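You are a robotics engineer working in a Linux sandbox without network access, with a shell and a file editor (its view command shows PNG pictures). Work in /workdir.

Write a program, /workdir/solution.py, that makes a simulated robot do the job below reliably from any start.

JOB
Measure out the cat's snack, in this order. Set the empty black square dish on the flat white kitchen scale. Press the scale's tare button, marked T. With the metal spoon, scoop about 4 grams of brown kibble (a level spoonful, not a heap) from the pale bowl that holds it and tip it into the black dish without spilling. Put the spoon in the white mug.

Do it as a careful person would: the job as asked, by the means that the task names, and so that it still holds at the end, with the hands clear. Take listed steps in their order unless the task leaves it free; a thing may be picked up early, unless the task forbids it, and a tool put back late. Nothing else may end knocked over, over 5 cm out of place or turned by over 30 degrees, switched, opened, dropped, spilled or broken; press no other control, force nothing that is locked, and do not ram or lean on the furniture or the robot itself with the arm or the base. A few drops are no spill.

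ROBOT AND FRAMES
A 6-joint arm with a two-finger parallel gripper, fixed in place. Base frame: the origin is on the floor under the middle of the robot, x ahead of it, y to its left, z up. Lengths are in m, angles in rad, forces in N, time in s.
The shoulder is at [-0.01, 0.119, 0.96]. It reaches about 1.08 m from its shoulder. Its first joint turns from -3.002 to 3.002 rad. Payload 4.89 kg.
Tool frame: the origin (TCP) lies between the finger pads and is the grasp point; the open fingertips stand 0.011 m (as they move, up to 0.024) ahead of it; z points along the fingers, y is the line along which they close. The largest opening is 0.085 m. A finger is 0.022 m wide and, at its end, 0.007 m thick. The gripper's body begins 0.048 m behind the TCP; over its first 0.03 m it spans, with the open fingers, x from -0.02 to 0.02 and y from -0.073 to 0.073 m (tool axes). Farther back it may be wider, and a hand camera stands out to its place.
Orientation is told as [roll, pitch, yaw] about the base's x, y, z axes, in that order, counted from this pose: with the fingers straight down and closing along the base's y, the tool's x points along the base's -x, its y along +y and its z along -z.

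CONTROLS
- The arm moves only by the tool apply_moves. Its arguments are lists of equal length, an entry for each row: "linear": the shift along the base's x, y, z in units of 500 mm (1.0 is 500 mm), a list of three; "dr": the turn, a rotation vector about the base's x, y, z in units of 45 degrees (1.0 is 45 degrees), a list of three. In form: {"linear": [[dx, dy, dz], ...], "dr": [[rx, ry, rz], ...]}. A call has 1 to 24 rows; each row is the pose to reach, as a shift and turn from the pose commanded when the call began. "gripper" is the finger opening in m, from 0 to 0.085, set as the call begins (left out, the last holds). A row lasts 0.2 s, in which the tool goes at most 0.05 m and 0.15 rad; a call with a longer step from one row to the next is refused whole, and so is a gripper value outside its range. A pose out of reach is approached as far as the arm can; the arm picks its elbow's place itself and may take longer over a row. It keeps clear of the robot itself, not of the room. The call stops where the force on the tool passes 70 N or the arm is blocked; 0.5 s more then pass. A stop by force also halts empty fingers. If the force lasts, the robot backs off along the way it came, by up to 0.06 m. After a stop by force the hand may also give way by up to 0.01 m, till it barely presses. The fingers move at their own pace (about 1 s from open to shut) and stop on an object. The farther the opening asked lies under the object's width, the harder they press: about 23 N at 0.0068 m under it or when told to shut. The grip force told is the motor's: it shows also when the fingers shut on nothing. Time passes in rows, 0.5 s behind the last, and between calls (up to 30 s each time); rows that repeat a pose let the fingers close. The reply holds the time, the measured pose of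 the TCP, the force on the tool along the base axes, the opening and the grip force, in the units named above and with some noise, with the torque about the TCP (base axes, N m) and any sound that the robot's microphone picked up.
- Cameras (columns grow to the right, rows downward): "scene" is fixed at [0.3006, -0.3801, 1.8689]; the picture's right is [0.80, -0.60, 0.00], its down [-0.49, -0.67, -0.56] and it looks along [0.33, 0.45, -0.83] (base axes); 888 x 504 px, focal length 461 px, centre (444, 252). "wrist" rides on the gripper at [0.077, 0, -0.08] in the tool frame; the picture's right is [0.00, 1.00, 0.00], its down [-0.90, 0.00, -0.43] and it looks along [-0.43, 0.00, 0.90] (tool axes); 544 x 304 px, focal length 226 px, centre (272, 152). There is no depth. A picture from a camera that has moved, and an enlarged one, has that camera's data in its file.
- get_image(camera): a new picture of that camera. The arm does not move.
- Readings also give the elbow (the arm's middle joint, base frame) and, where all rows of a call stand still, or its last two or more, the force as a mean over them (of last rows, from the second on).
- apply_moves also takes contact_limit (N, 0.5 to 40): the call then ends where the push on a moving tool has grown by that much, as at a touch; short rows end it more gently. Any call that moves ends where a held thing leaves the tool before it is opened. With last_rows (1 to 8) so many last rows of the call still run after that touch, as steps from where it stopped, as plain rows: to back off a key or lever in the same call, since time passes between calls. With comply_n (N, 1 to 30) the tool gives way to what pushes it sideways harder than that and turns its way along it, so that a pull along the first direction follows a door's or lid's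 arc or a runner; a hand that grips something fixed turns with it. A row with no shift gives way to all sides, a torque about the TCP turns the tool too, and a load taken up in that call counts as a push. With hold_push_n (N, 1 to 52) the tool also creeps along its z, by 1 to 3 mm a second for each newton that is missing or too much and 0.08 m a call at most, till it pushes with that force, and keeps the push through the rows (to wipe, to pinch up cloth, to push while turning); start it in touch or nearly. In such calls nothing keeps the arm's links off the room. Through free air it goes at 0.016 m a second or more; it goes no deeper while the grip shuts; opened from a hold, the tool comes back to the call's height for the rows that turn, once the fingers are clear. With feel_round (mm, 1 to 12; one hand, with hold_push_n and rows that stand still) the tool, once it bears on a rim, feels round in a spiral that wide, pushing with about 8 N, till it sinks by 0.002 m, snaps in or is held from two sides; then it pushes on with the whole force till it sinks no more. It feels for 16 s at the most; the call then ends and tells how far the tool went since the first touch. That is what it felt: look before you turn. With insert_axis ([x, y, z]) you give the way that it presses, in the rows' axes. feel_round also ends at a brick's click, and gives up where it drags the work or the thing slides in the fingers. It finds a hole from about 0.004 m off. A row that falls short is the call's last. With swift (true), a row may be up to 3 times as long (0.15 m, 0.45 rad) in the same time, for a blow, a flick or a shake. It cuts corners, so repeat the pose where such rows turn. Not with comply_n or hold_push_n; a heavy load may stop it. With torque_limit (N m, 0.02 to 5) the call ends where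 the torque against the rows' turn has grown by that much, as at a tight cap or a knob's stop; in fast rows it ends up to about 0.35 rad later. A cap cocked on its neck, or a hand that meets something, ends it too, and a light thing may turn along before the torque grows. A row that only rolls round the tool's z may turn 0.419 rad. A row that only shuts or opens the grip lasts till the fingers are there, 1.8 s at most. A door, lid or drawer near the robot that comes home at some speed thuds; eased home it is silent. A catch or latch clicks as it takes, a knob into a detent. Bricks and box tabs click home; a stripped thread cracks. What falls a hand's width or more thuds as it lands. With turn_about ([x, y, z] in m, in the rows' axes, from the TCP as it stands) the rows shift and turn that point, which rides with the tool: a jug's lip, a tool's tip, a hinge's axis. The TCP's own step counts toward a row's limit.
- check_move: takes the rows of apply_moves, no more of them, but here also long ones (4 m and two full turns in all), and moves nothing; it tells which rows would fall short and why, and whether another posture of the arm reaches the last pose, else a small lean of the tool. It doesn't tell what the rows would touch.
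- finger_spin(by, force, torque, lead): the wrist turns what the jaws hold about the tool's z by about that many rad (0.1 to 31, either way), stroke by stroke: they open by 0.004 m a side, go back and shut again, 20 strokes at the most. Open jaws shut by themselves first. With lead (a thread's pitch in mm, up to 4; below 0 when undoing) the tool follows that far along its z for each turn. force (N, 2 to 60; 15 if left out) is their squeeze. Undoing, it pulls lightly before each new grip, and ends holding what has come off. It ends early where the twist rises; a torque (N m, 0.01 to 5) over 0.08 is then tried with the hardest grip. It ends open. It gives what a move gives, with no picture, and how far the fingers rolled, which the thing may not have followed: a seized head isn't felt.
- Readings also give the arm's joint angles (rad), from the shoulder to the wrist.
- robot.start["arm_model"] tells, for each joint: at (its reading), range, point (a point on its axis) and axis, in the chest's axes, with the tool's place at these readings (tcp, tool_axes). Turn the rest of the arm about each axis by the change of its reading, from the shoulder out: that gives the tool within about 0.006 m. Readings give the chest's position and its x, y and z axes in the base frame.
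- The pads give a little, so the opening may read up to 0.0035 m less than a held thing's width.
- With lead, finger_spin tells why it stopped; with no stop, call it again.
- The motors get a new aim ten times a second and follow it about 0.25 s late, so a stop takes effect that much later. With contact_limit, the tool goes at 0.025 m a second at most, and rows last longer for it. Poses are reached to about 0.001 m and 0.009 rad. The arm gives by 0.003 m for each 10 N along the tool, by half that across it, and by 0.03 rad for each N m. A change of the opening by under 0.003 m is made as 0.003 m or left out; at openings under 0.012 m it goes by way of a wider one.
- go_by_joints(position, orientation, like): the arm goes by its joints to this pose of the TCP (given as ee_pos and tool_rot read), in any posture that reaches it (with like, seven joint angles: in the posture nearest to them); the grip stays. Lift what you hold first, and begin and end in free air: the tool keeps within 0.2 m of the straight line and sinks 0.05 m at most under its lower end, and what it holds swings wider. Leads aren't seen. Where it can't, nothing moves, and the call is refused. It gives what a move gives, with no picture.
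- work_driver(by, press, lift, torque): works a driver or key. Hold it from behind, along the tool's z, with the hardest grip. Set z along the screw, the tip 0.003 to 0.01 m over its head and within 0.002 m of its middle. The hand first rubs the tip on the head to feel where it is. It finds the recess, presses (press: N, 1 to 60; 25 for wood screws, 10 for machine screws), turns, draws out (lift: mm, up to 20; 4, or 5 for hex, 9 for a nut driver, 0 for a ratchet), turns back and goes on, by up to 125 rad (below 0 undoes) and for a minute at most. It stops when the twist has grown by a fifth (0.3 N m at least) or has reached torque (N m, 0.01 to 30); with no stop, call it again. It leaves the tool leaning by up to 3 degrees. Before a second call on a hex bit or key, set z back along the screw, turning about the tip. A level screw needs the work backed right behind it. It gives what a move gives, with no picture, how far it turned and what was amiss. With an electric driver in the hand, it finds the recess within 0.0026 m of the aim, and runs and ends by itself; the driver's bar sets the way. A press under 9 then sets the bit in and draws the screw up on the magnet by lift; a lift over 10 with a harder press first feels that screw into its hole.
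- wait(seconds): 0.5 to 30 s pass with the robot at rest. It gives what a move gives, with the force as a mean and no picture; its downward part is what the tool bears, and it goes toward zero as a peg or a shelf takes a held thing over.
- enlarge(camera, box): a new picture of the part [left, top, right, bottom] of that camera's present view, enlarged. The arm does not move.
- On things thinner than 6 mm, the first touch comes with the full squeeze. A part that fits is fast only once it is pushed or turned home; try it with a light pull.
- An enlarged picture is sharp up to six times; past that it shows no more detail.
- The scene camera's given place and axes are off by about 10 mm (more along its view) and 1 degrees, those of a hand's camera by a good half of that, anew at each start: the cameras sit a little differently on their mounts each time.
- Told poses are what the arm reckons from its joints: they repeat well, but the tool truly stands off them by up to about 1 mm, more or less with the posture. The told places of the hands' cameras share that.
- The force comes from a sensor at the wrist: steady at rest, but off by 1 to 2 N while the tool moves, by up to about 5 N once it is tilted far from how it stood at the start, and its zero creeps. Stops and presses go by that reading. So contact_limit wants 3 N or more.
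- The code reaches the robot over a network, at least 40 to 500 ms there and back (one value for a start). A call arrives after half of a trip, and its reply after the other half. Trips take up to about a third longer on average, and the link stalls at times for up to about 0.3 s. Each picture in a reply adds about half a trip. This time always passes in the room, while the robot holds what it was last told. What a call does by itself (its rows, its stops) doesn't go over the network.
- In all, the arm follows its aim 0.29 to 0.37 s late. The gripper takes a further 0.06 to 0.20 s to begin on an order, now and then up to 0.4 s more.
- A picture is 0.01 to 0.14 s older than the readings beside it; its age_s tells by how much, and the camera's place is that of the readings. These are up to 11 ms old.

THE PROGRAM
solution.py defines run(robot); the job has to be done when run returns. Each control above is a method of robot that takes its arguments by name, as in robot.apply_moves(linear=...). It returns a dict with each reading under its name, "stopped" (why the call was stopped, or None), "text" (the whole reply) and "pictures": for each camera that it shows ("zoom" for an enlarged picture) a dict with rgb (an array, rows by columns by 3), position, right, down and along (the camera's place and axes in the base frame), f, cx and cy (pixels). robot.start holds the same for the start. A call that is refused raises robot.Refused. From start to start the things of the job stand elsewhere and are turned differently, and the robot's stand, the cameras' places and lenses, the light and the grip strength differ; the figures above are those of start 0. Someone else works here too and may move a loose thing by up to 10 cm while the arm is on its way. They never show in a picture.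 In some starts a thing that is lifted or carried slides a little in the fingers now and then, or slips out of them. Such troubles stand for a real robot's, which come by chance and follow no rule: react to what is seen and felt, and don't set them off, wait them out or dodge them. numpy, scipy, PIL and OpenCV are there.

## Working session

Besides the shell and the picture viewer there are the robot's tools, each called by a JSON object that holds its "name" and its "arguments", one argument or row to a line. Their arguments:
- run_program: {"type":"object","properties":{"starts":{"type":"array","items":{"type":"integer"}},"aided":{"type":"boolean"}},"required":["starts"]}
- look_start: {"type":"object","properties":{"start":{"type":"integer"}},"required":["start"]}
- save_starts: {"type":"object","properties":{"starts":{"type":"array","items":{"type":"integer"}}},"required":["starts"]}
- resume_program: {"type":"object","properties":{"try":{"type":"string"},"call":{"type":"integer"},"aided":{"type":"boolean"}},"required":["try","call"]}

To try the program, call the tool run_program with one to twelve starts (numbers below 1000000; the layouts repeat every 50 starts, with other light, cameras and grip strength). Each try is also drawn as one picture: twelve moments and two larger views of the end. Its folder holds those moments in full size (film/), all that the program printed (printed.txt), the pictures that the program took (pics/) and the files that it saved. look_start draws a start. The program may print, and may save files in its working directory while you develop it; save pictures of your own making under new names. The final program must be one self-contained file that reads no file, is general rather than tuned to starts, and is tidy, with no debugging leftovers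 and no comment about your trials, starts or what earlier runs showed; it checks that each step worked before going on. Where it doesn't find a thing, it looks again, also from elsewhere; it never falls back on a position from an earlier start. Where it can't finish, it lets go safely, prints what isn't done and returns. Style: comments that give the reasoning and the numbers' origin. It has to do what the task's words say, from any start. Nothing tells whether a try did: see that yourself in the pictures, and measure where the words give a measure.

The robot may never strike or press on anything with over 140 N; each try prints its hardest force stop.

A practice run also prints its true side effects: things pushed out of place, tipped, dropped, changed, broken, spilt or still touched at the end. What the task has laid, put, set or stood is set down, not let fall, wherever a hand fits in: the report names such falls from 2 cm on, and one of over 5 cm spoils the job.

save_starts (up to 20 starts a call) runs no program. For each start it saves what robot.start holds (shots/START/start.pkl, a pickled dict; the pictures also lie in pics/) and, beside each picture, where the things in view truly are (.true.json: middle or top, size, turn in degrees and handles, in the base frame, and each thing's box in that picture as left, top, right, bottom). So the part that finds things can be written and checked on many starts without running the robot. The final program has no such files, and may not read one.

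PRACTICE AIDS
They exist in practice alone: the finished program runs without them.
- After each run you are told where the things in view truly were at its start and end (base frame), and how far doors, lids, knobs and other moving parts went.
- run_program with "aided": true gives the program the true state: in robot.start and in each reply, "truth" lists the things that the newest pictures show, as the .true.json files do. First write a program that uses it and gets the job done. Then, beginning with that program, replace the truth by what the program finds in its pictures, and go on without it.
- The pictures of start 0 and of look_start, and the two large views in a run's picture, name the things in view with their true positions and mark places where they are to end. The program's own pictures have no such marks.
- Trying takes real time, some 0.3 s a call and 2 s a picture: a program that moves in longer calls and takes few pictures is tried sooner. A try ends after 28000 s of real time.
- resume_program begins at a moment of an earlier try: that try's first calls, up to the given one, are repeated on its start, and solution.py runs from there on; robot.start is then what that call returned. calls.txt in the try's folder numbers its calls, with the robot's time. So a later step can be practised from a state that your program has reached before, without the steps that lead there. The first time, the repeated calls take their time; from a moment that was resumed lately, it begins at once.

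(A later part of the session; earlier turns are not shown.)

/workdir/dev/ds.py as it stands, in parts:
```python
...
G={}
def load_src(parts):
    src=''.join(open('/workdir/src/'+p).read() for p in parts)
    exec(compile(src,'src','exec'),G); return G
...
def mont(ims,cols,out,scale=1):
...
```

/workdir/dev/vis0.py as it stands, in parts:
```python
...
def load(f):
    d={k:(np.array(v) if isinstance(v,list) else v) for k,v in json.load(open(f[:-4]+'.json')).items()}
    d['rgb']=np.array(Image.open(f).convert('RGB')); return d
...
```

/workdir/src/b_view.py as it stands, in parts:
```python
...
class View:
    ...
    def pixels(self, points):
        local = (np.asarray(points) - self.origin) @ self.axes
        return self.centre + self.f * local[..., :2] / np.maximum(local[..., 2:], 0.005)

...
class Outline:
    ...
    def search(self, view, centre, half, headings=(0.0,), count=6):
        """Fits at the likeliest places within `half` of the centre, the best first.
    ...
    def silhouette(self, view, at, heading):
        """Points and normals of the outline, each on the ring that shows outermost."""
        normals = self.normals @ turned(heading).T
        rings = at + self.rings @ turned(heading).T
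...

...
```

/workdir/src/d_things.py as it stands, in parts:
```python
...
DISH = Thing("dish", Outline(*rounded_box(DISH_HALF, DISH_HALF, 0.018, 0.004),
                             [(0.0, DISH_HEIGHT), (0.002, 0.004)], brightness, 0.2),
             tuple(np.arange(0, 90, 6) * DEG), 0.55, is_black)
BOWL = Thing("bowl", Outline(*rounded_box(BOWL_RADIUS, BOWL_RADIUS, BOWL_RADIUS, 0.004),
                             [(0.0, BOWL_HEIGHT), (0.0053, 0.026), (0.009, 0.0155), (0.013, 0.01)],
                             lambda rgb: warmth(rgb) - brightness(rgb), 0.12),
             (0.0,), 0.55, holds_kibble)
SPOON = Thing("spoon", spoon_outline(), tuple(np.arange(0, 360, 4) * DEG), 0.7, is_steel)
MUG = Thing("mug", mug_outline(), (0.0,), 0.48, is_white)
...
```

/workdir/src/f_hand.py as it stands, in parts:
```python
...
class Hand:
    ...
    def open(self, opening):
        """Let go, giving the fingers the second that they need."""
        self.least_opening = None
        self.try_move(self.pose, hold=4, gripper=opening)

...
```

{"name": "run_program", "arguments": {
  "starts": [1,16]
}}

```text
start 1: the program ran to its end; ended at 680 s after 385 calls; force stops 0; side effects: none; picture: runs/016_start1/film.png
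truly, at the start (base frame, m): feeder dish middle [0.524, -0.095, 0.932], turned 81.0 degrees; kitchen scale pan top [0.618, -0.31, 0.928], turned -90.0 degrees; kitchen scale tare button middle [0.514, -0.365, 0.929], slid to -0.0 (shut 0.0, open 0.002); dessert spoon middle [0.529, 0.37, 0.914], turned 33.0 degrees; cat bowl middle [0.593, 0.082, 0.932], turned -85.0 degrees; mug middle [0.766, 0.274, 0.96], turned -120.0 degrees; kettle lid middle [0.818, 0.118, 1.125], turned to -0.0 degrees (shut 0.0, open 82.0); frother lid middle [0.735, -0.15, 1.098], turned -110.0 degrees; kettle middle [0.802, 0.141, 1.024], turned 125.0 degrees; frothing jug middle [0.743, -0.128, 1.022], turned -110.0 degrees; milk frother start button middle [0.677, -0.129, 0.941], slid to -0.0 (shut 0.0, open 0.002); kettle base middle [0.82, 0.115, 0.921], turned 125.0 degrees; milk frother middle [0.735, -0.15, 0.939], turned -110.0 degrees
truly, at the end (base frame, m): feeder dish middle [0.619, -0.311, 0.95], turned 90.0 degrees; kitchen scale pan top [0.618, -0.31, 0.928], turned -90.0 degrees; kitchen scale tare button middle [0.514, -0.365, 0.929], slid to -0.0 (shut 0.0, open 0.002); dessert spoon middle [0.533, 0.372, 0.914], turned 34.0 degrees; cat bowl middle [0.593, 0.082, 0.932], turned -85.0 degrees; mug middle [0.766, 0.274, 0.96], turned -120.0 degrees; small tray middle [0.785, 0.31, 0.916], turned -85.0 degrees; dishwasher program dial middle [0.418, 0.522, 0.767], turned to 0.0 degrees (shut 0.0, open 240.0); kettle middle [0.802, 0.141, 1.024], turned 125.0 degrees; kettle lid middle [0.818, 0.118, 1.125], turned to -0.0 degrees (shut 0.0, open 82.0); kettle switch middle [0.868, 0.216, 0.948], turned to 0.0 degrees (shut 0.0, open 14.0); kettle base middle [0.82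, 0.115, 0.921], turned 125.0 degrees
truly, parts that move: kitchen scale tare button slides from 0 (shut) to 2 (open) mm: -0 at the start, -0 to 1.1 on the way, -0 at the end; kettle lid turns from 0 (shut) to 82 (open) degrees: -0 at the start, -0 to -0 on the way, -0 at the end; milk frother start button slides from 0 (shut) to 2 (open) mm: -0 at the start, -0 to -0 on the way, -0 at the end; kettle switch turns from 0 (shut) to 14 (open) degrees: 0 at the start, 0 to 0 on the way, 0 at the end; microwave door turns from 0 (shut) to 100 (open) degrees: 0 at the start, 0 to 0 on the way, 0 at the end; microwave power dial turns from 0 (shut) to 180 (open) degrees: 180 at the start, 180 to 180 on the way, 180 at the end; microwave timer dial turns from 0 (shut) to 300 (open) degrees: 0 at the start, 0 to 0 on the way, 0 at the end; microwave turntable turns from 0 (shut) to 90 (open) degrees: 0 at the start, 0 to 0 on the way, 0 at the end
Looking again: the bowl is not where it was.
Looking again: the bowl is not where it was.
Looking again: the bowl is not where it was.
Looking again: the bowl is not where it was.
Looking again: the bowl is not where it was.
Looking again: the bowl is not where it was.
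Looking again: the bowl is not where it was.
Looking again: the bowl is not where it was.
Looking again: the bowl is not where it was.
Looking again: the bowl is not where it was.
Looking again: the bowl is not where it was.
Looking again: the bowl is not where it was.
Stopping: too many setbacks.
Not done: measuring out 4 g of kibble; putting the spoon in the mug. The scale last showed 0 g.
counts []

start 16: the program ran to its end; ended at 800 s after 367 calls; force stops 0; side effects: none; picture: runs/016_start16/film.png
truly, at the start (base frame, m): feeder dish middle [0.612, -0.144, 0.932], turned 100.0 degrees; kitchen scale pan top [0.668, -0.31, 0.928], turned -90.0 degrees; kitchen scale tare button middle [0.564, -0.365, 0.929], slid to -0.0 (shut 0.0, open 0.002); dessert spoon middle [0.577, 0.384, 0.914], turned -35.0 degrees; cat bowl middle [0.629, 0.04, 0.932], turned -96.0 degrees; mug middle [0.816, 0.274, 0.96], turned -120.0 degrees
truly, at the end (base frame, m): feeder dish middle [0.669, -0.31, 0.95], turned 90.0 degrees; kitchen scale pan top [0.668, -0.31, 0.928], turned -90.0 degrees; kitchen scale tare button middle [0.564, -0.365, 0.929], slid to -0.0 (shut 0.0, open 0.002); dessert spoon middle [0.544, 0.357, 0.914], turned -39.0 degrees; cat bowl middle [0.629, 0.04, 0.932], turned -96.0 degrees; mug middle [0.816, 0.274, 0.96], turned -120.0 degrees; small tray middle [0.835, 0.31, 0.916], turned -85.0 degrees; dishwasher program dial middle [0.468, 0.522, 0.767], turned to 0.0 degrees (shut 0.0, open 240.0); kettle middle [0.852, 0.141, 1.024], turned 125.0 degrees; kettle lid middle [0.868, 0.118, 1.125], turned to -0.0 degrees (shut 0.0, open 82.0); short glass middle [0.73, 0.73, 0.946], turned -90.0 degrees; dish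 brush middle [0.86, 0.61, 0.928], turned -20.0 degrees; kettle base middle [0.87, 0.115, 0.921], turned 125.0 degrees; washing machine soap drawer middle [0.649, 0.061, 0.758], slid to 0.0 (shut 0.0, open 0.2)
truly, parts that move: kitchen scale tare button slides from 0 (shut) to 2 (open) mm: -0 at the start, -0 to 1.3 on the way, -0 at the end; kettle lid turns from 0 (shut) to 82 (open) degrees: -0 at the start, -0 to -0 on the way, -0 at the end; milk frother start button slides from 0 (shut) to 2 (open) mm: -0 at the start, -0 to -0 on the way, -0 at the end; washing machine soap drawer slides from 0 (shut) to 200 (open) mm: 0 at the start, 0 to 0 on the way, 0 at the end; microwave door turns from 0 (shut) to 100 (open) degrees: 0 at the start, 0 to 0 on the way, 0 at the end; washing machine power button slides from 0 (shut) to 2 (open) mm: -0 at the start, -0 to -0 on the way, -0 at the end; microwave power dial turns from 0 (shut) to 180 (open) degrees: 180 at the start, 180 to 180 on the way, 180 at the end; washing machine program dial turns from 0 (shut) to 315 (open) degrees: 0 at the start, 0 to 0 on the way, 0 at the end
Looking again: the held thing slipped out.
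Looking again: the spoon sits badly in the fingers.
Looking again: the held thing slipped out.
Looking again: the spoon has shifted in the fingers.
Looking again: the bowl is not where it was.
Looking again: the bowl is not where it was.
Looking again: the bowl is not where it was.
Looking again: the bowl is not where it was.
Looking again: the bowl is not where it was.
Looking again: the bowl is not where it was.
Looking again: the bowl is not where it was.
Looking again: the bowl is not where it was.
Stopping: too many setbacks.
Not done: measuring out 4 g of kibble; putting the spoon in the mug. The scale last showed 0 g.
counts []
```

```bash
cd /workdir && head -36 runs/016_start1/trace.txt | cut -c1-260; echo; head -90 runs/016_start16/trace.txt | grep -v "spot \(mug\|bowl\).*s[01]" | cut -c1-200; cat >> dev/ds.py <<'EOF'
def unview(d):
    v=G['View'].__new__(G['View']); v.__dict__.update(d); v.rgb=np.asarray(d['picture']['rgb'],np.float32); return v
def draw(v,O=None,f=None,gamma=0.75):
    im=(255*(v.rgb/255)**gamma).copy()
    cv2.drawContours(im,cv2.findContours(1-v.clear,cv2.RETR_LIST,cv2.CHAIN_APPROX_NONE)[0],-1,(255,0,0),1)
    if f is not None:
        for p in v.pixels(O.silhouette(v,f[0],f[1])[0]): cv2.circle(im,(int(round(p[0])),int(round(p[1]))),1,(0,255,0),-1)
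    return im
ALL=['a_head.py','b_view.py','c_scale.py','d_things.py','f_hand.py','g_job.py']
EOF
cd dev; cat > t7.py <<'EOF'
from ds import *
load_src(ALL); globals().update(G)
L=pickle.load(open('/workdir/runs/016_start1/log.pkl','rb'))
TH={t.name:t for t in (DISH,BOWL,SPOON,MUG)}
ims=[]
for e in L[:12]:
    v=unview(e['view']); t=TH[e['thing']]
    if e['found'] is None:
        F=t.outline.search(v,e['guess'],e['half'],t.headings); print(e['thing'],[(f.at.round(3),round(f.score,2),t.colour_test(t.outline,v,f)) for f in F[:2]])
    ims.append(draw(v,t.outline,e['found']))
mont(ims,3,'a')
EOF
python t7.py
```

```text
  25.6 get_bearings -> None
  25.6 [-0.0032  0.0053 -0.0053 -0.0031  0.0076  0.0036] (0.5140 -0.3106 0.9279 h0.1 s0.89) {'dish': ['[0.524, -0.0939, 0.9099]', '[0.5237, -0.0974, 0.9099]'], 'bowl': ['[0.5916, 0.0817, 0.9099]'], 'spoon': ['[0.5294, 0.3704, 0.9099]'], 'mug': ['[0.7745, 0.290
  32.1 spot dish 0.15 -> (0.5239 -0.0954 0.9099 h81.2 s1.00)
  35.0 spot bowl 0.15 -> (0.5920 0.0815 0.9099 h-0.0 s1.00)
  40.2 spot dish 0.02 -> (0.5240 -0.0946 0.9099 h81.2 s0.93)
  44.9 shut_on 0.0012 0.008 -> True
  44.9   opening 0.0027 [ 0.4755 -0.0871  0.9566]
  49.7 scale_stands -> True
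  52.3    stop: stopped in row 9: the force on the tool changed by as much as was asked; the commanded pos [ 0.569  -0.3101  0.975 ] [ 0.  -0.3  0.2]
  60.2 scale_stands -> True
  62.5 spot dish 0.15 -> (0.6179 -0.3102 0.9279 h0.1 s0.96)
  64.9 scale_stands -> True
  64.9 read_display -> 35
  68.7 scale_stands -> True
  71.9    stop: stopped in row 11: the force on the tool changed by as much as was asked; the commanded po [ 0.5142 -0.3658  0.9525] [-0.3  0.4  2.8]
  75.4 scale_stands -> True
  75.4 read_display -> 0
  75.4 tare -> None
  79.3 spot bowl 0.15 -> (0.5921 0.0815 0.9099 h-0.0 s1.00)
  82.4 spot mug 0.15 -> (0.7743 0.2897 0.9099 h-0.0 s0.75)
  85.4 spot spoon 0.15 -> (0.5290 0.3703 0.9099 h122.8 s0.97)
  91.2 spot spoon 0.02 -> (0.5289 0.3703 0.9099 h123.0 s0.93)
  94.6    stop: stopped in row 6: the force on the tool changed by as much as was asked; the commanded pos [0.5235 0.3784 0.935 ] [-0.7 -0.6  0.7]
  96.5 shut_on 0.005 0.013 -> True
  96.5   opening 0.0094 [0.5232 0.379  0.9352]
  98.3 seat s0.80 tilt 9.8 len 86.9 (86.0) aside 0.0 open 0.0094 True
 105.0 seat s0.91 tilt 8.1 len 87.1 (86.0) aside -0.1 open 0.0094 True
 105.0 spot bowl 0.13 -> None
 106.4 seat s0.82 tilt 9.5 len 87.2 (86.0) aside -0.3 open 0.0094 True
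 106.4 spot bowl 0.13 -> None
 107.7 seat s0.91 tilt 8.2 len 87.4 (86.0) aside -0.3 open 0.0094 True
 107.7 spot bowl 0.13 -> None
 117.3    stop: stopped in row 9: the force on the tool changed by as much as was asked; the commanded pos [0.5236 0.379  0.935 ] [-0.3 -0.3  0.4]
 120.4 free_hand -> None
 125.8 spot dish 0.15 -> (0.6178 -0.3111 0.9279 h0.4 s0.97)
 129.6 spot bowl 0.15 -> (0.5919 0.0815 0.9099 h-0.0 s1.00)

  30.5 get_bearings -> None
  30.5 [ 0.004   0.0011 -0.0069 -0.0012 -0.0023  0.0079] (0.5635 -0.3105 0.9287 h0.1 s0.89) {'dish': ['[0.611, -0.1456, 0.9107]', '[0.611, -0.1469, 0.9107]'], 'bowl': ['[0.6277, 0.0388, 0.9107]'], 'sp
  37.6 spot dish 0.15 -> (0.6110 -0.1444 0.9107 h10.1 s1.00)
  47.4 spot dish 0.02 -> (0.6105 -0.1436 0.9107 h10.3 s0.85)
  53.8 shut_on 0.0012 0.008 -> True
  53.8   opening 0.0029 [ 0.5623 -0.1523  0.9579]
  55.5    stop: stopped in row 3: the held thing left the tool; the commanded pose is now the measured one [ 0.5622 -0.1522  0.9875] [ 0.3 -0.1 -0.8]
  58.9 free_hand -> None
  63.5 spot dish 0.15 -> (0.6103 -0.1443 0.9107 h10.2 s1.00)
  73.3 spot dish 0.02 -> (0.6095 -0.1431 0.9107 h10.1 s0.84)
  78.8 shut_on 0.0012 0.008 -> True
  78.8   opening 0.0029 [ 0.561  -0.1523  0.9583]
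  83.6 scale_stands -> True
  86.7    stop: stopped in row 8: the force on the tool changed by as much as was asked; the commanded pos [ 0.6189 -0.3105  0.9762] [ 0.5 -0.2  0.8]
  94.8 scale_stands -> True
  97.7 spot dish 0.15 -> (0.6667 -0.3096 0.9287 h0.6 s0.58)
 100.7 scale_stands -> True
 100.7 read_display -> 35
 106.7 scale_stands -> True
 110.5    stop: stopped in row 11: the force on the tool changed by as much as was asked; the commanded po [ 0.5639 -0.3656  0.953 ] [0.3 0.2 2.3]
 114.5 scale_stands -> True
 114.5 read_display -> 0
 114.5 tare -> None
 123.3 spot mug 0.15 -> None
 126.9 spot mug 0.15 -> None
 130.3 spot mug 0.15 -> None
 133.7 spot mug 0.15 -> None
 137.2 spot mug 0.15 -> None
 147.1 spot spoon 0.15 -> (0.5774 0.3850 0.9107 h54.6 s0.89)
 155.5 spot spoon 0.02 -> (0.5777 0.3844 0.9107 h54.7 s0.92)
 159.8    stop: stopped in row 6: the force on the tool changed by as much as was asked; the commanded pos [0.5804 0.388  0.9357] [1.  0.2 1.3]
 162.6 shut_on 0.005 0.013 -> True
 162.6   opening 0.0097 [0.5803 0.388  0.936 ]
 164.6 seat s0.93 tilt 24.6 len 88.7 (90.9) aside 0.5 open 0.0055 False
 166.0    stop: stopped in row 1: the held thing left the tool; the commanded pose is now the measured one [0.5803 0.3883 0.9586] [ 0.7 -0.1 -0.4]
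 169.6 free_hand -> None
 175.1 spot dish 0.15 -> (0.6666 -0.3113 0.9287 h-0.3 s0.78)
 187.0 spot spoon 0.15 -> (0.5758 0.3829 0.9107 h54.5 s0.92)
 195.6 spot spoon 0.02 -> (0.5761 0.3825 0.9107 h54.3 s0.88)
 199.8    stop: stopped in row 6: the force on the tool changed by as much as was asked; the commanded pos [0.5785 0.3863 0.9356] [0.8 0.4 0.6]
 202.0 shut_on 0.005 0.013 -> True
 202.0   opening 0.0092 [0.5785 0.3862 0.9359]
 204.0 seat s0.84 tilt 8.7 len 91.7 (90.9) aside -0.1 open 0.0092 True
 206.2    stop: stopped in row 4: the held thing left the tool; the commanded pose is now the measured one [0.5795 0.3845 1.0083] [ 0.6  0.  -0.4]
 209.6 free_hand -> None
 215.2 spot dish 0.15 -> (0.6666 -0.3100 0.9287 h1.2 s0.66)
 227.0 spot spoon 0.15 -> (0.5715 0.3757 0.9107 h55.1 s0.94)
 235.6 spot spoon 0.02 -> (0.5715 0.3753 0.9107 h55.3 s0.94)
 240.0    stop: stopped in row 7: the force on the tool changed by as much as was asked; the commanded pos [0.5741 0.3788 0.9355] [1.1 0.2 0.5]
 242.2 shut_on 0.005 0.013 -> True
 242.2   opening 0.0092 [0.5742 0.3787 0.9358]
 244.2 seat s1.00 tilt 8.6 len 91.6 (90.9) aside -0.2 open 0.0092 True
 253.5 seat s0.91 tilt 9.9 len 82.4 (90.9) aside -2.4 open 0.0084 False
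 266.7    stop: stopped in row 8: the force on the tool changed by as much as was asked; the commanded pos [0.5744 0.3795 0.9389] [ 0.6 -0.5  3.2]
 270.8 free_hand -> None
 276.4 spot dish 0.15 -> (0.6664 -0.3125 0.9287 h0.4 s0.55)
 288.2 spot spoon 0.15 -> (0.5556 0.3761 0.9107 h51.6 s0.83)
 296.4 spot spoon 0.02 -> (0.5560 0.3758 0.9107 h51.8 s0.92)
 300.7    stop: stopped in row 7: the force on the tool changed by as much as was asked; the commanded pos [0.5583 0.3793 0.9355] [ 0.7 -0.2  0.8]
 302.8 shut_on 0.005 0.013 -> True
 302.8   opening 0.0092 [0.5589 0.3802 0.936 ]
 304.8 seat s1.00 tilt 9.1 len 90.8 (90.9) aside -0.7 open 0.0092 True
 314.3 seat s0.91 tilt 7.1 len 91.3 (90.9) aside -0.8 open 0.0092 True
 314.3 spot bowl 0.13 -> None
 316.2 seat s0.93 tilt 8.9 len 91.4 (90.9) aside -0.9 open 0.0092 True
 316.2 spot bowl 0.13 -> None
 318.2 seat s0.95 tilt 6.3 len 91.7 (90.9) aside -0.8 open 0.0092 True
 318.2 spot bowl 0.13 -> None
 331.7    stop: stopped in row 9: the force on the tool changed by as much as was asked; the commanded pos [0.5593 0.3798 0.9359] [1. 0. 1.]
 335.8 free_hand -> None
 341.4 spot dish 0.15 -> (0.6669 -0.3098 0.9287 h0.7 s0.62)
 353.2 spot spoon 0.15 -> (0.5559 0.3760 0.9107 h51.5 s0.83)
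 361.8 spot spoon 0.02 -> (0.5565 0.3756 0.9107 h51.8 s0.89)
 366.1    stop: stopped in row 7: the force on the tool changed by as much as was asked; the commanded pos [0.5596 0.3792 0.9354] [ 1.2 -0.4  0.5]
 368.9 shut_on 0.005 0.013 -> True
 368.9   opening 0.0092 [0.5596 0.3792 0.9357]
 370.9 seat s1.00 tilt 8.8 len 91.1 (90.9) aside -0.1 open 0.0092 True
bowl [(array([0.593, 0.082, 0.91 ]), np.float64(1.0), np.False_), (array([0.486, 0.131, 0.91 ]), np.float64(0.21), np.False_)]
bowl [(array([0.593, 0.081, 0.91 ]), np.float64(1.0), np.False_), (array([0.501, 0.17 , 0.91 ]), np.float64(0.37), np.False_)]
bowl [(array([0.593, 0.081, 0.91 ]), np.float64(1.0), np.False_), (array([0.487, 0.131, 0.91 ]), np.float64(0.3), np.False_)]
```

View /workdir/view/a.png

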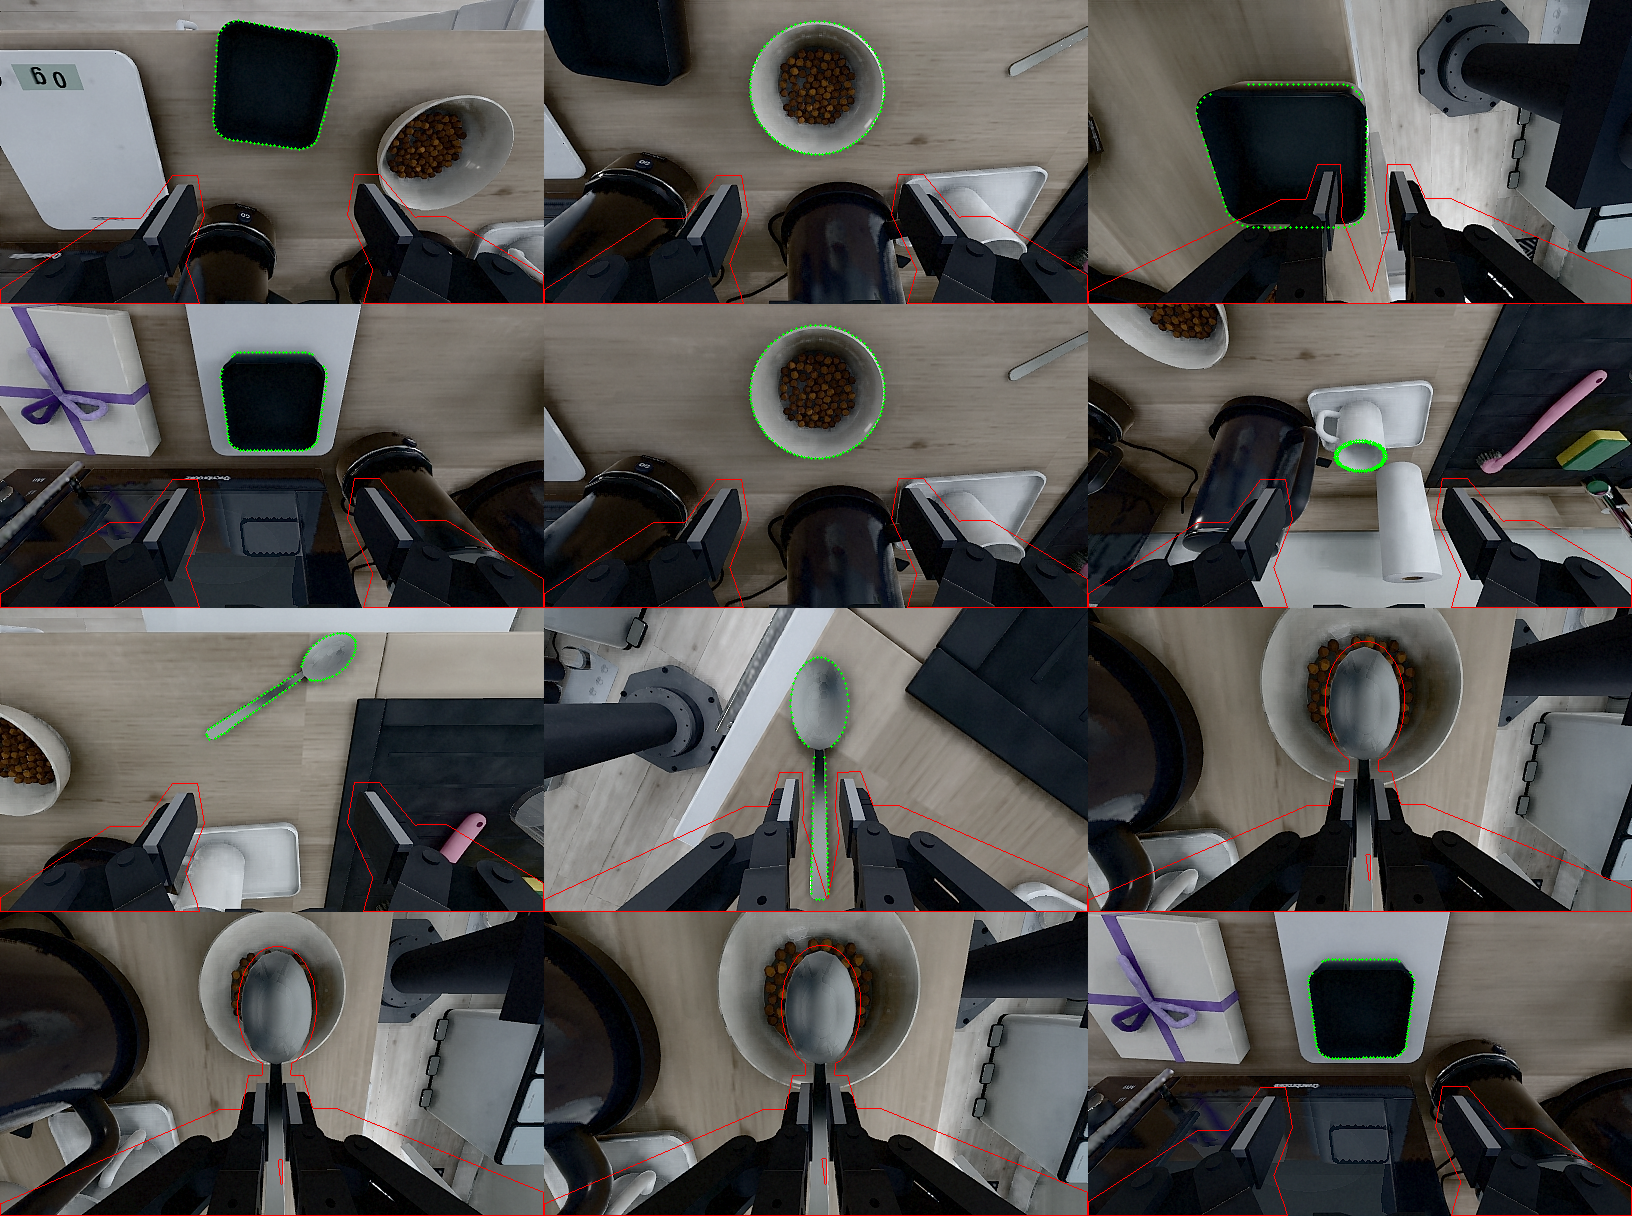

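```bash
cd /workdir && ls && cat build.sh && cat src/a_head.py src/b_view.py
```

```text
build.sh
dev
pics
runs
shots
solution.py
src
start0
view
#!/bin/sh
cd /workdir
cat src/a_head.py src/b_view.py src/c_scale.py src/d_things.py src/f_hand.py src/g_job.py > solution.py
for f in "$@"; do cat dev/$f.py >> solution.py; done
python -m py_compile solution.py && rm -rf __pycache__ && wc -l solution.py
"""Measure out the cat's snack: dish on the scale, tare, 4 g of kibble, spoon in the mug.

Everything is found with the hand camera, which is first calibrated on the scale's
display. Each thing is looked at again just before it is used, since it may have been
moved, and each step is checked by the grip's opening, a picture or the display.

Lengths are in m and angles in rad. The things' sizes were measured in rectified
pictures of them; heights count from the worktop.
"""
import copy
from collections import namedtuple

import cv2
import numpy as np
from scipy import ndimage
from scipy.optimize import least_squares
from scipy.spatial.transform import Rotation

UP = np.array([0.0, 0.0, 1.0])
DEG = np.pi / 180

# The hand, in the tool's frame (from the robot's description).
CAMERA_AT = np.array([0.077, 0.0, -0.08])
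CAMERA_AXES = np.array([[0.0, -0.9026, -0.4305], [1.0, 0.0, 0.0], [0.0, -0.4305, 0.9026]])
CAMERA_SIZE = np.array([544, 304])
FINGER_REACH = 0.024            # shut fingertips, ahead of the TCP
FINGER_HALF_WIDTH = 0.011
WIDE_OPEN = 0.085

# A worktop's usual height. It only aims the first search; the true one is measured.
USUAL_WORKTOP = 0.90


class Trouble(Exception):
    """A step that cannot be finished."""


class Setback(Exception):
    """Something has slipped or moved: free the hand, look afresh and go on."""


def level(heading):
    """The level unit vector at this heading from the base's x."""
    return np.array([np.cos(heading), np.sin(heading), 0.0])


def turned(heading):
    """The rotation by this heading about the vertical."""
    return Rotation.from_rotvec(heading * UP).as_matrix()


def tool_axes(heading, dip=0.0):
    """Tool axes with x (the camera's side) at this heading, dipping below the level.

    Without dip the fingers point straight down; heading pi is the pose that the
    robot's orientation readings count from.
    """
    x = np.cos(dip) * level(heading) - np.sin(dip) * UP
    z = -np.cos(dip) * UP - np.sin(dip) * level(heading)
    return np.column_stack([x, np.cross(z, x), z])


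def wrapped(angle, period=2 * np.pi):
    """The angle brought to within half a period of zero."""
    return (angle + period / 2) % period - period / 2


def flat_distance(a, b):
    return float(np.hypot(a[0] - b[0], a[1] - b[1]))


# ---------------------------------------------------------------------------------------
# Pictures

def told_axes(picture):
    return np.column_stack([picture["right"], picture["down"], picture["along"]])


class View:
    """A picture with its camera's geometry.

    `mount` corrects the told camera pose: a shift and a rotation vector in the camera's
    own axes.
    """

    def __init__(self, picture, mount):
        told = told_axes(picture)
        self.picture = picture
        self.origin = np.asarray(picture["position"]) + told @ mount[:3]
        self.axes = told @ Rotation.from_rotvec(mount[3:]).as_matrix()
        self.f = picture["f"]
        self.centre = np.array([picture["cx"], picture["cy"]]) - 0.5
        self.rgb = np.asarray(picture["rgb"], np.float32)
        self.clear = np.ones(self.rgb.shape[:2], np.uint8)

    def hide(self, points):
        """Count what lies behind the hull of these points as out of sight."""
        hull = cv2.convexHull(np.round(self.pixels(points)).astype(np.int32))
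        cv2.fillConvexPoly(self.clear, hull, 0)

    def pixels(self, points):
        local = (np.asarray(points) - self.origin) @ self.axes
        return self.centre + self.f * local[..., :2] / np.maximum(local[..., 2:], 0.005)

    def on_plane(self, pixels, z):
        """Where the rays through these pixels meet the level plane at height z."""
        slopes = (np.asarray(pixels) - self.centre) / self.f
        rays = np.concatenate([slopes, np.ones_like(slopes[..., :1])], -1) @ self.axes.T
        return self.origin + rays * ((z - self.origin[2]) / rays[..., 2])[..., None]

    def colours(self, points):
        """The colours at a 2-D array of points, and which of the points are in sight."""
        uv = self.pixels(points).astype(np.float32)
        rgb = cv2.remap(self.rgb, uv, None, cv2.INTER_LINEAR, borderMode=cv2.BORDER_REPLICATE)
        return rgb, cv2.remap(self.clear, uv, None, cv2.INTER_NEAREST) > 0

    def pixel_size(self, point):
        return float(np.linalg.norm(point - self.origin)) / self.f

    def in_frame(self, origin, axes):
        """The same picture, for points that are given in another frame."""
        other = copy.copy(self)
        other.origin, other.axes = (self.origin - origin) @ axes, axes.T @ self.axes
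        return other


def level_grid(centre, half, step):
    """Points of a level square about the centre: rows run along x, columns along y."""
    n = int(round(half / step))
    offsets = np.arange(-n, n + 1) * step
    return np.stack(np.broadcast_arrays(centre[0] + offsets[:, None],
                                        centre[1] + offsets[None, :], centre[2]), -1)


# Colour features are logarithms, so that exposure and colour cast only add a constant,
# which drops out of every comparison between a thing and what surrounds it. The added
# 10 grey levels keep the grain of dark parts small.

def brightness(rgb):
    return np.log(rgb.mean(-1) + 10)


def darkness(rgb):
    return -brightness(rgb)


def warmth(rgb):
    """Red over blue: about 0 for steel and china, 0.4 for the wood, over 1 for kibble."""
    return np.log(rgb[..., 0] + 10) - np.log(rgb[..., 2] + 10)


def greenness(rgb):
    """About 0.13 for the scale's display, and near 0 for wood and for white."""
    logs = np.log(rgb + 10)
    return logs[..., 1] - (logs[..., 0] + logs[..., 2]) / 2


# A found thing: the middle of its foot, its heading, and the share of its visible
# outline that the picture bears out.
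Found = namedtuple("Found", "at heading score")


class Outline:
    """A thing's outline seen from above, to be fitted to the edges in a picture.

    `rings` are (inset, height) pairs: the outline, drawn in by so much, at that height;
    the first is the rim. `feature` is a colour feature that rises by at least `step`
    along the normals.
    """

    def __init__(self, points, normals, rings, feature, step):
        flat = np.zeros(len(points))
        self.normals = np.column_stack([normals, flat])
        self.rings = np.array([np.column_stack([points - inset * normals, flat + height])
                               for inset, height in rings])
        self.feature, self.step = feature, step

    def search(self, view, centre, half, headings=(0.0,), count=6):
        """Fits at the likeliest places within `half` of the centre, the best first.

        The rim is slid over a level picture of the feature's slopes. The slopes are
        capped, so that many faint edges that agree outvote a single strong one.
        """
        cell, rim = 0.002, self.rings[0]
        margin = int(np.linalg.norm(rim[:, :2], axis=1).max() / cell) + 2
        grid = level_grid(centre + rim[:, 2].mean() * UP, half + margin * cell, cell)
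        rgb, seen = view.colours(grid)
        slopes = np.array([3 * ndimage.gaussian_filter(self.feature(rgb), 1.2, order=order)
                           for order in ((1, 0), (0, 1))]) * seen
        slopes /= np.maximum(np.hypot(*slopes), self.step)
        votes = []
        for heading in headings:
            kernels = np.zeros((2 * margin + 1, 2 * margin + 1, 2), np.float32)
            cells = np.round((rim @ turned(heading).T)[:, :2] / cell).astype(int) + margin
            np.add.at(kernels, tuple(cells.T), (self.normals @ turned(heading).T)[:, :2])
            votes.append(sum(cv2.filter2D(slopes[i], -1, kernels[..., i]) for i in (0, 1)))
        votes = np.array(votes)[:, margin:-margin, margin:-margin]
        best = votes.max(0)
        peaks = np.argwhere(best == ndimage.maximum_filter(best, 9))
        fits = [self.fit(view, np.append(grid[row + margin, column + margin, :2], centre[2]),
                         headings[votes[:, row, column].argmax()])
                for row, column in peaks[np.argsort(-best[tuple(peaks.T)])[:count]]]
        return sorted(fits, key=lambda found: -found.score)

    def silhouette(self, view, at, heading):
        """Points and normals of the outline, each on the ring that shows outermost."""
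        normals = self.normals @ turned(heading).T
        rings = at + self.rings @ turned(heading).T
        outermost = outward_slope(view, rings, normals).argmax(0)
        return rings[outermost, np.arange(len(normals))], normals

    def edges(self, view, at, heading, reach):
        """For each point of the silhouette: the offset of the sharpest rise within reach,
        whether that rise is high enough, and whether the point is in sight."""
        points, normals = self.silhouette(view, at, heading)
        blur = max(view.pixel_size(at), reach / 8)
        offsets = np.arange(-reach - 3 * blur, reach + 3 * blur, blur / 4)
        rgb, seen = view.colours(points[:, None] + normals[:, None] * offsets[:, None])
        # Scaled so that a sharp step gives its own height.
        rise = 10 * ndimage.gaussian_filter1d(self.feature(rgb), 4, order=1, mode="nearest")
        rise[:, np.abs(offsets) > reach] = -np.inf
        return (points, normals, offsets[rise.argmax(1)], rise.max(1) > self.step,
                seen[:, np.abs(offsets) < min(reach, 0.003)].all(1))

    def fit(self, view, at, heading, reaches=(0.006, 0.004, 0.003), lifted=False):
        """Pull the outline onto the picture's edges, looking less far each round.

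        For a `lifted` thing the height is fitted, by its size, in place of the heading.
        """
        at = np.array(at, float)
        for reach in reaches:
            points, normals, offsets, sharp, seen = self.edges(view, at, heading, reach)
            use = sharp & seen
            if use.sum() < 0.3 * len(use):
                return Found(at, heading, 0.0)
            third = (outward_slope(view, points, normals) if lifted
                     else np.cross(points - at, normals)[:, 2])
            design = np.column_stack([normals[:, :2], third])[use]
            change = robust_solution(design, offsets[use], reach / 5)
            at += change * (1, 1, lifted)
            heading += 0.0 if lifted else change[2]
        _, _, offsets, sharp, seen = self.edges(view, at, heading, 0.004)
        near = np.abs(offsets) < 0.001 + view.pixel_size(at)
        return Found(at, heading, (sharp & seen & near).sum() / max(seen.sum(), 0.6 * len(seen)))

    def contrast(self, view, found, inset, drop=0.0):
        """Brightness and warmth inside the rim, less those 8 mm outside the silhouette."""
        points, normals = self.silhouette(view, found.at, found.heading)
        inside = found.at + self.rings[0] @ turned(found.heading).T - inset * normals - drop * UP
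        rgb, seen = view.colours(np.array([inside, points + 0.008 * normals]))
        inner, outer = rgb[:, seen.all(0) | ~seen.all(0).any()]
        return brightness(inner) - brightness(outer), warmth(inner) - warmth(outer)


def outward_slope(view, points, normals):
    """How far the rays to these points run along the normals for each metre of descent."""
    rays = points - view.origin
    return (rays * normals).sum(-1) / -rays[..., 2]


def robust_solution(design, values, scale, prior=1e-6):
    """Least squares in which values off by much more than `scale` hardly count."""
    solution = np.zeros(design.shape[1])
    for width in (8, 4, 2, 1, 1, 1):
        weights = 1 / (1 + ((design @ solution - values) / (width * scale)) ** 2) ** 2
        weighted = design.T * weights
        solution = np.linalg.solve(weighted @ design + prior * np.eye(len(solution)),
                                   weighted @ values)
    return solution


def rounded_box(half_x, half_y, radius, spacing):
    """Points and outward normals round a box with rounded corners (or round a circle)."""
    points, normals = [], []
    for quarter in range(4):
        out, along = level(quarter * np.pi / 2)[:2], level((quarter + 1) * np.pi / 2)[:2]
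        depth, half = (half_x, half_y) if quarter % 2 == 0 else (half_y, half_x)
        count = int(2 * (half - radius) / spacing)
        for share in (np.arange(count) + 0.5) / max(count, 1):
            points.append(out * depth + along * (half - radius) * (2 * share - 1))
            normals.append(out)
        count = int(radius * np.pi / 2 / spacing)
        for share in (np.arange(count) + 0.5) / max(count, 1):
            normal = level((quarter + share) * np.pi / 2)[:2]
            points.append(out * (depth - radius) + along * (half - radius) + normal * radius)
            normals.append(normal)
    return np.array(points), np.array(normals)
```

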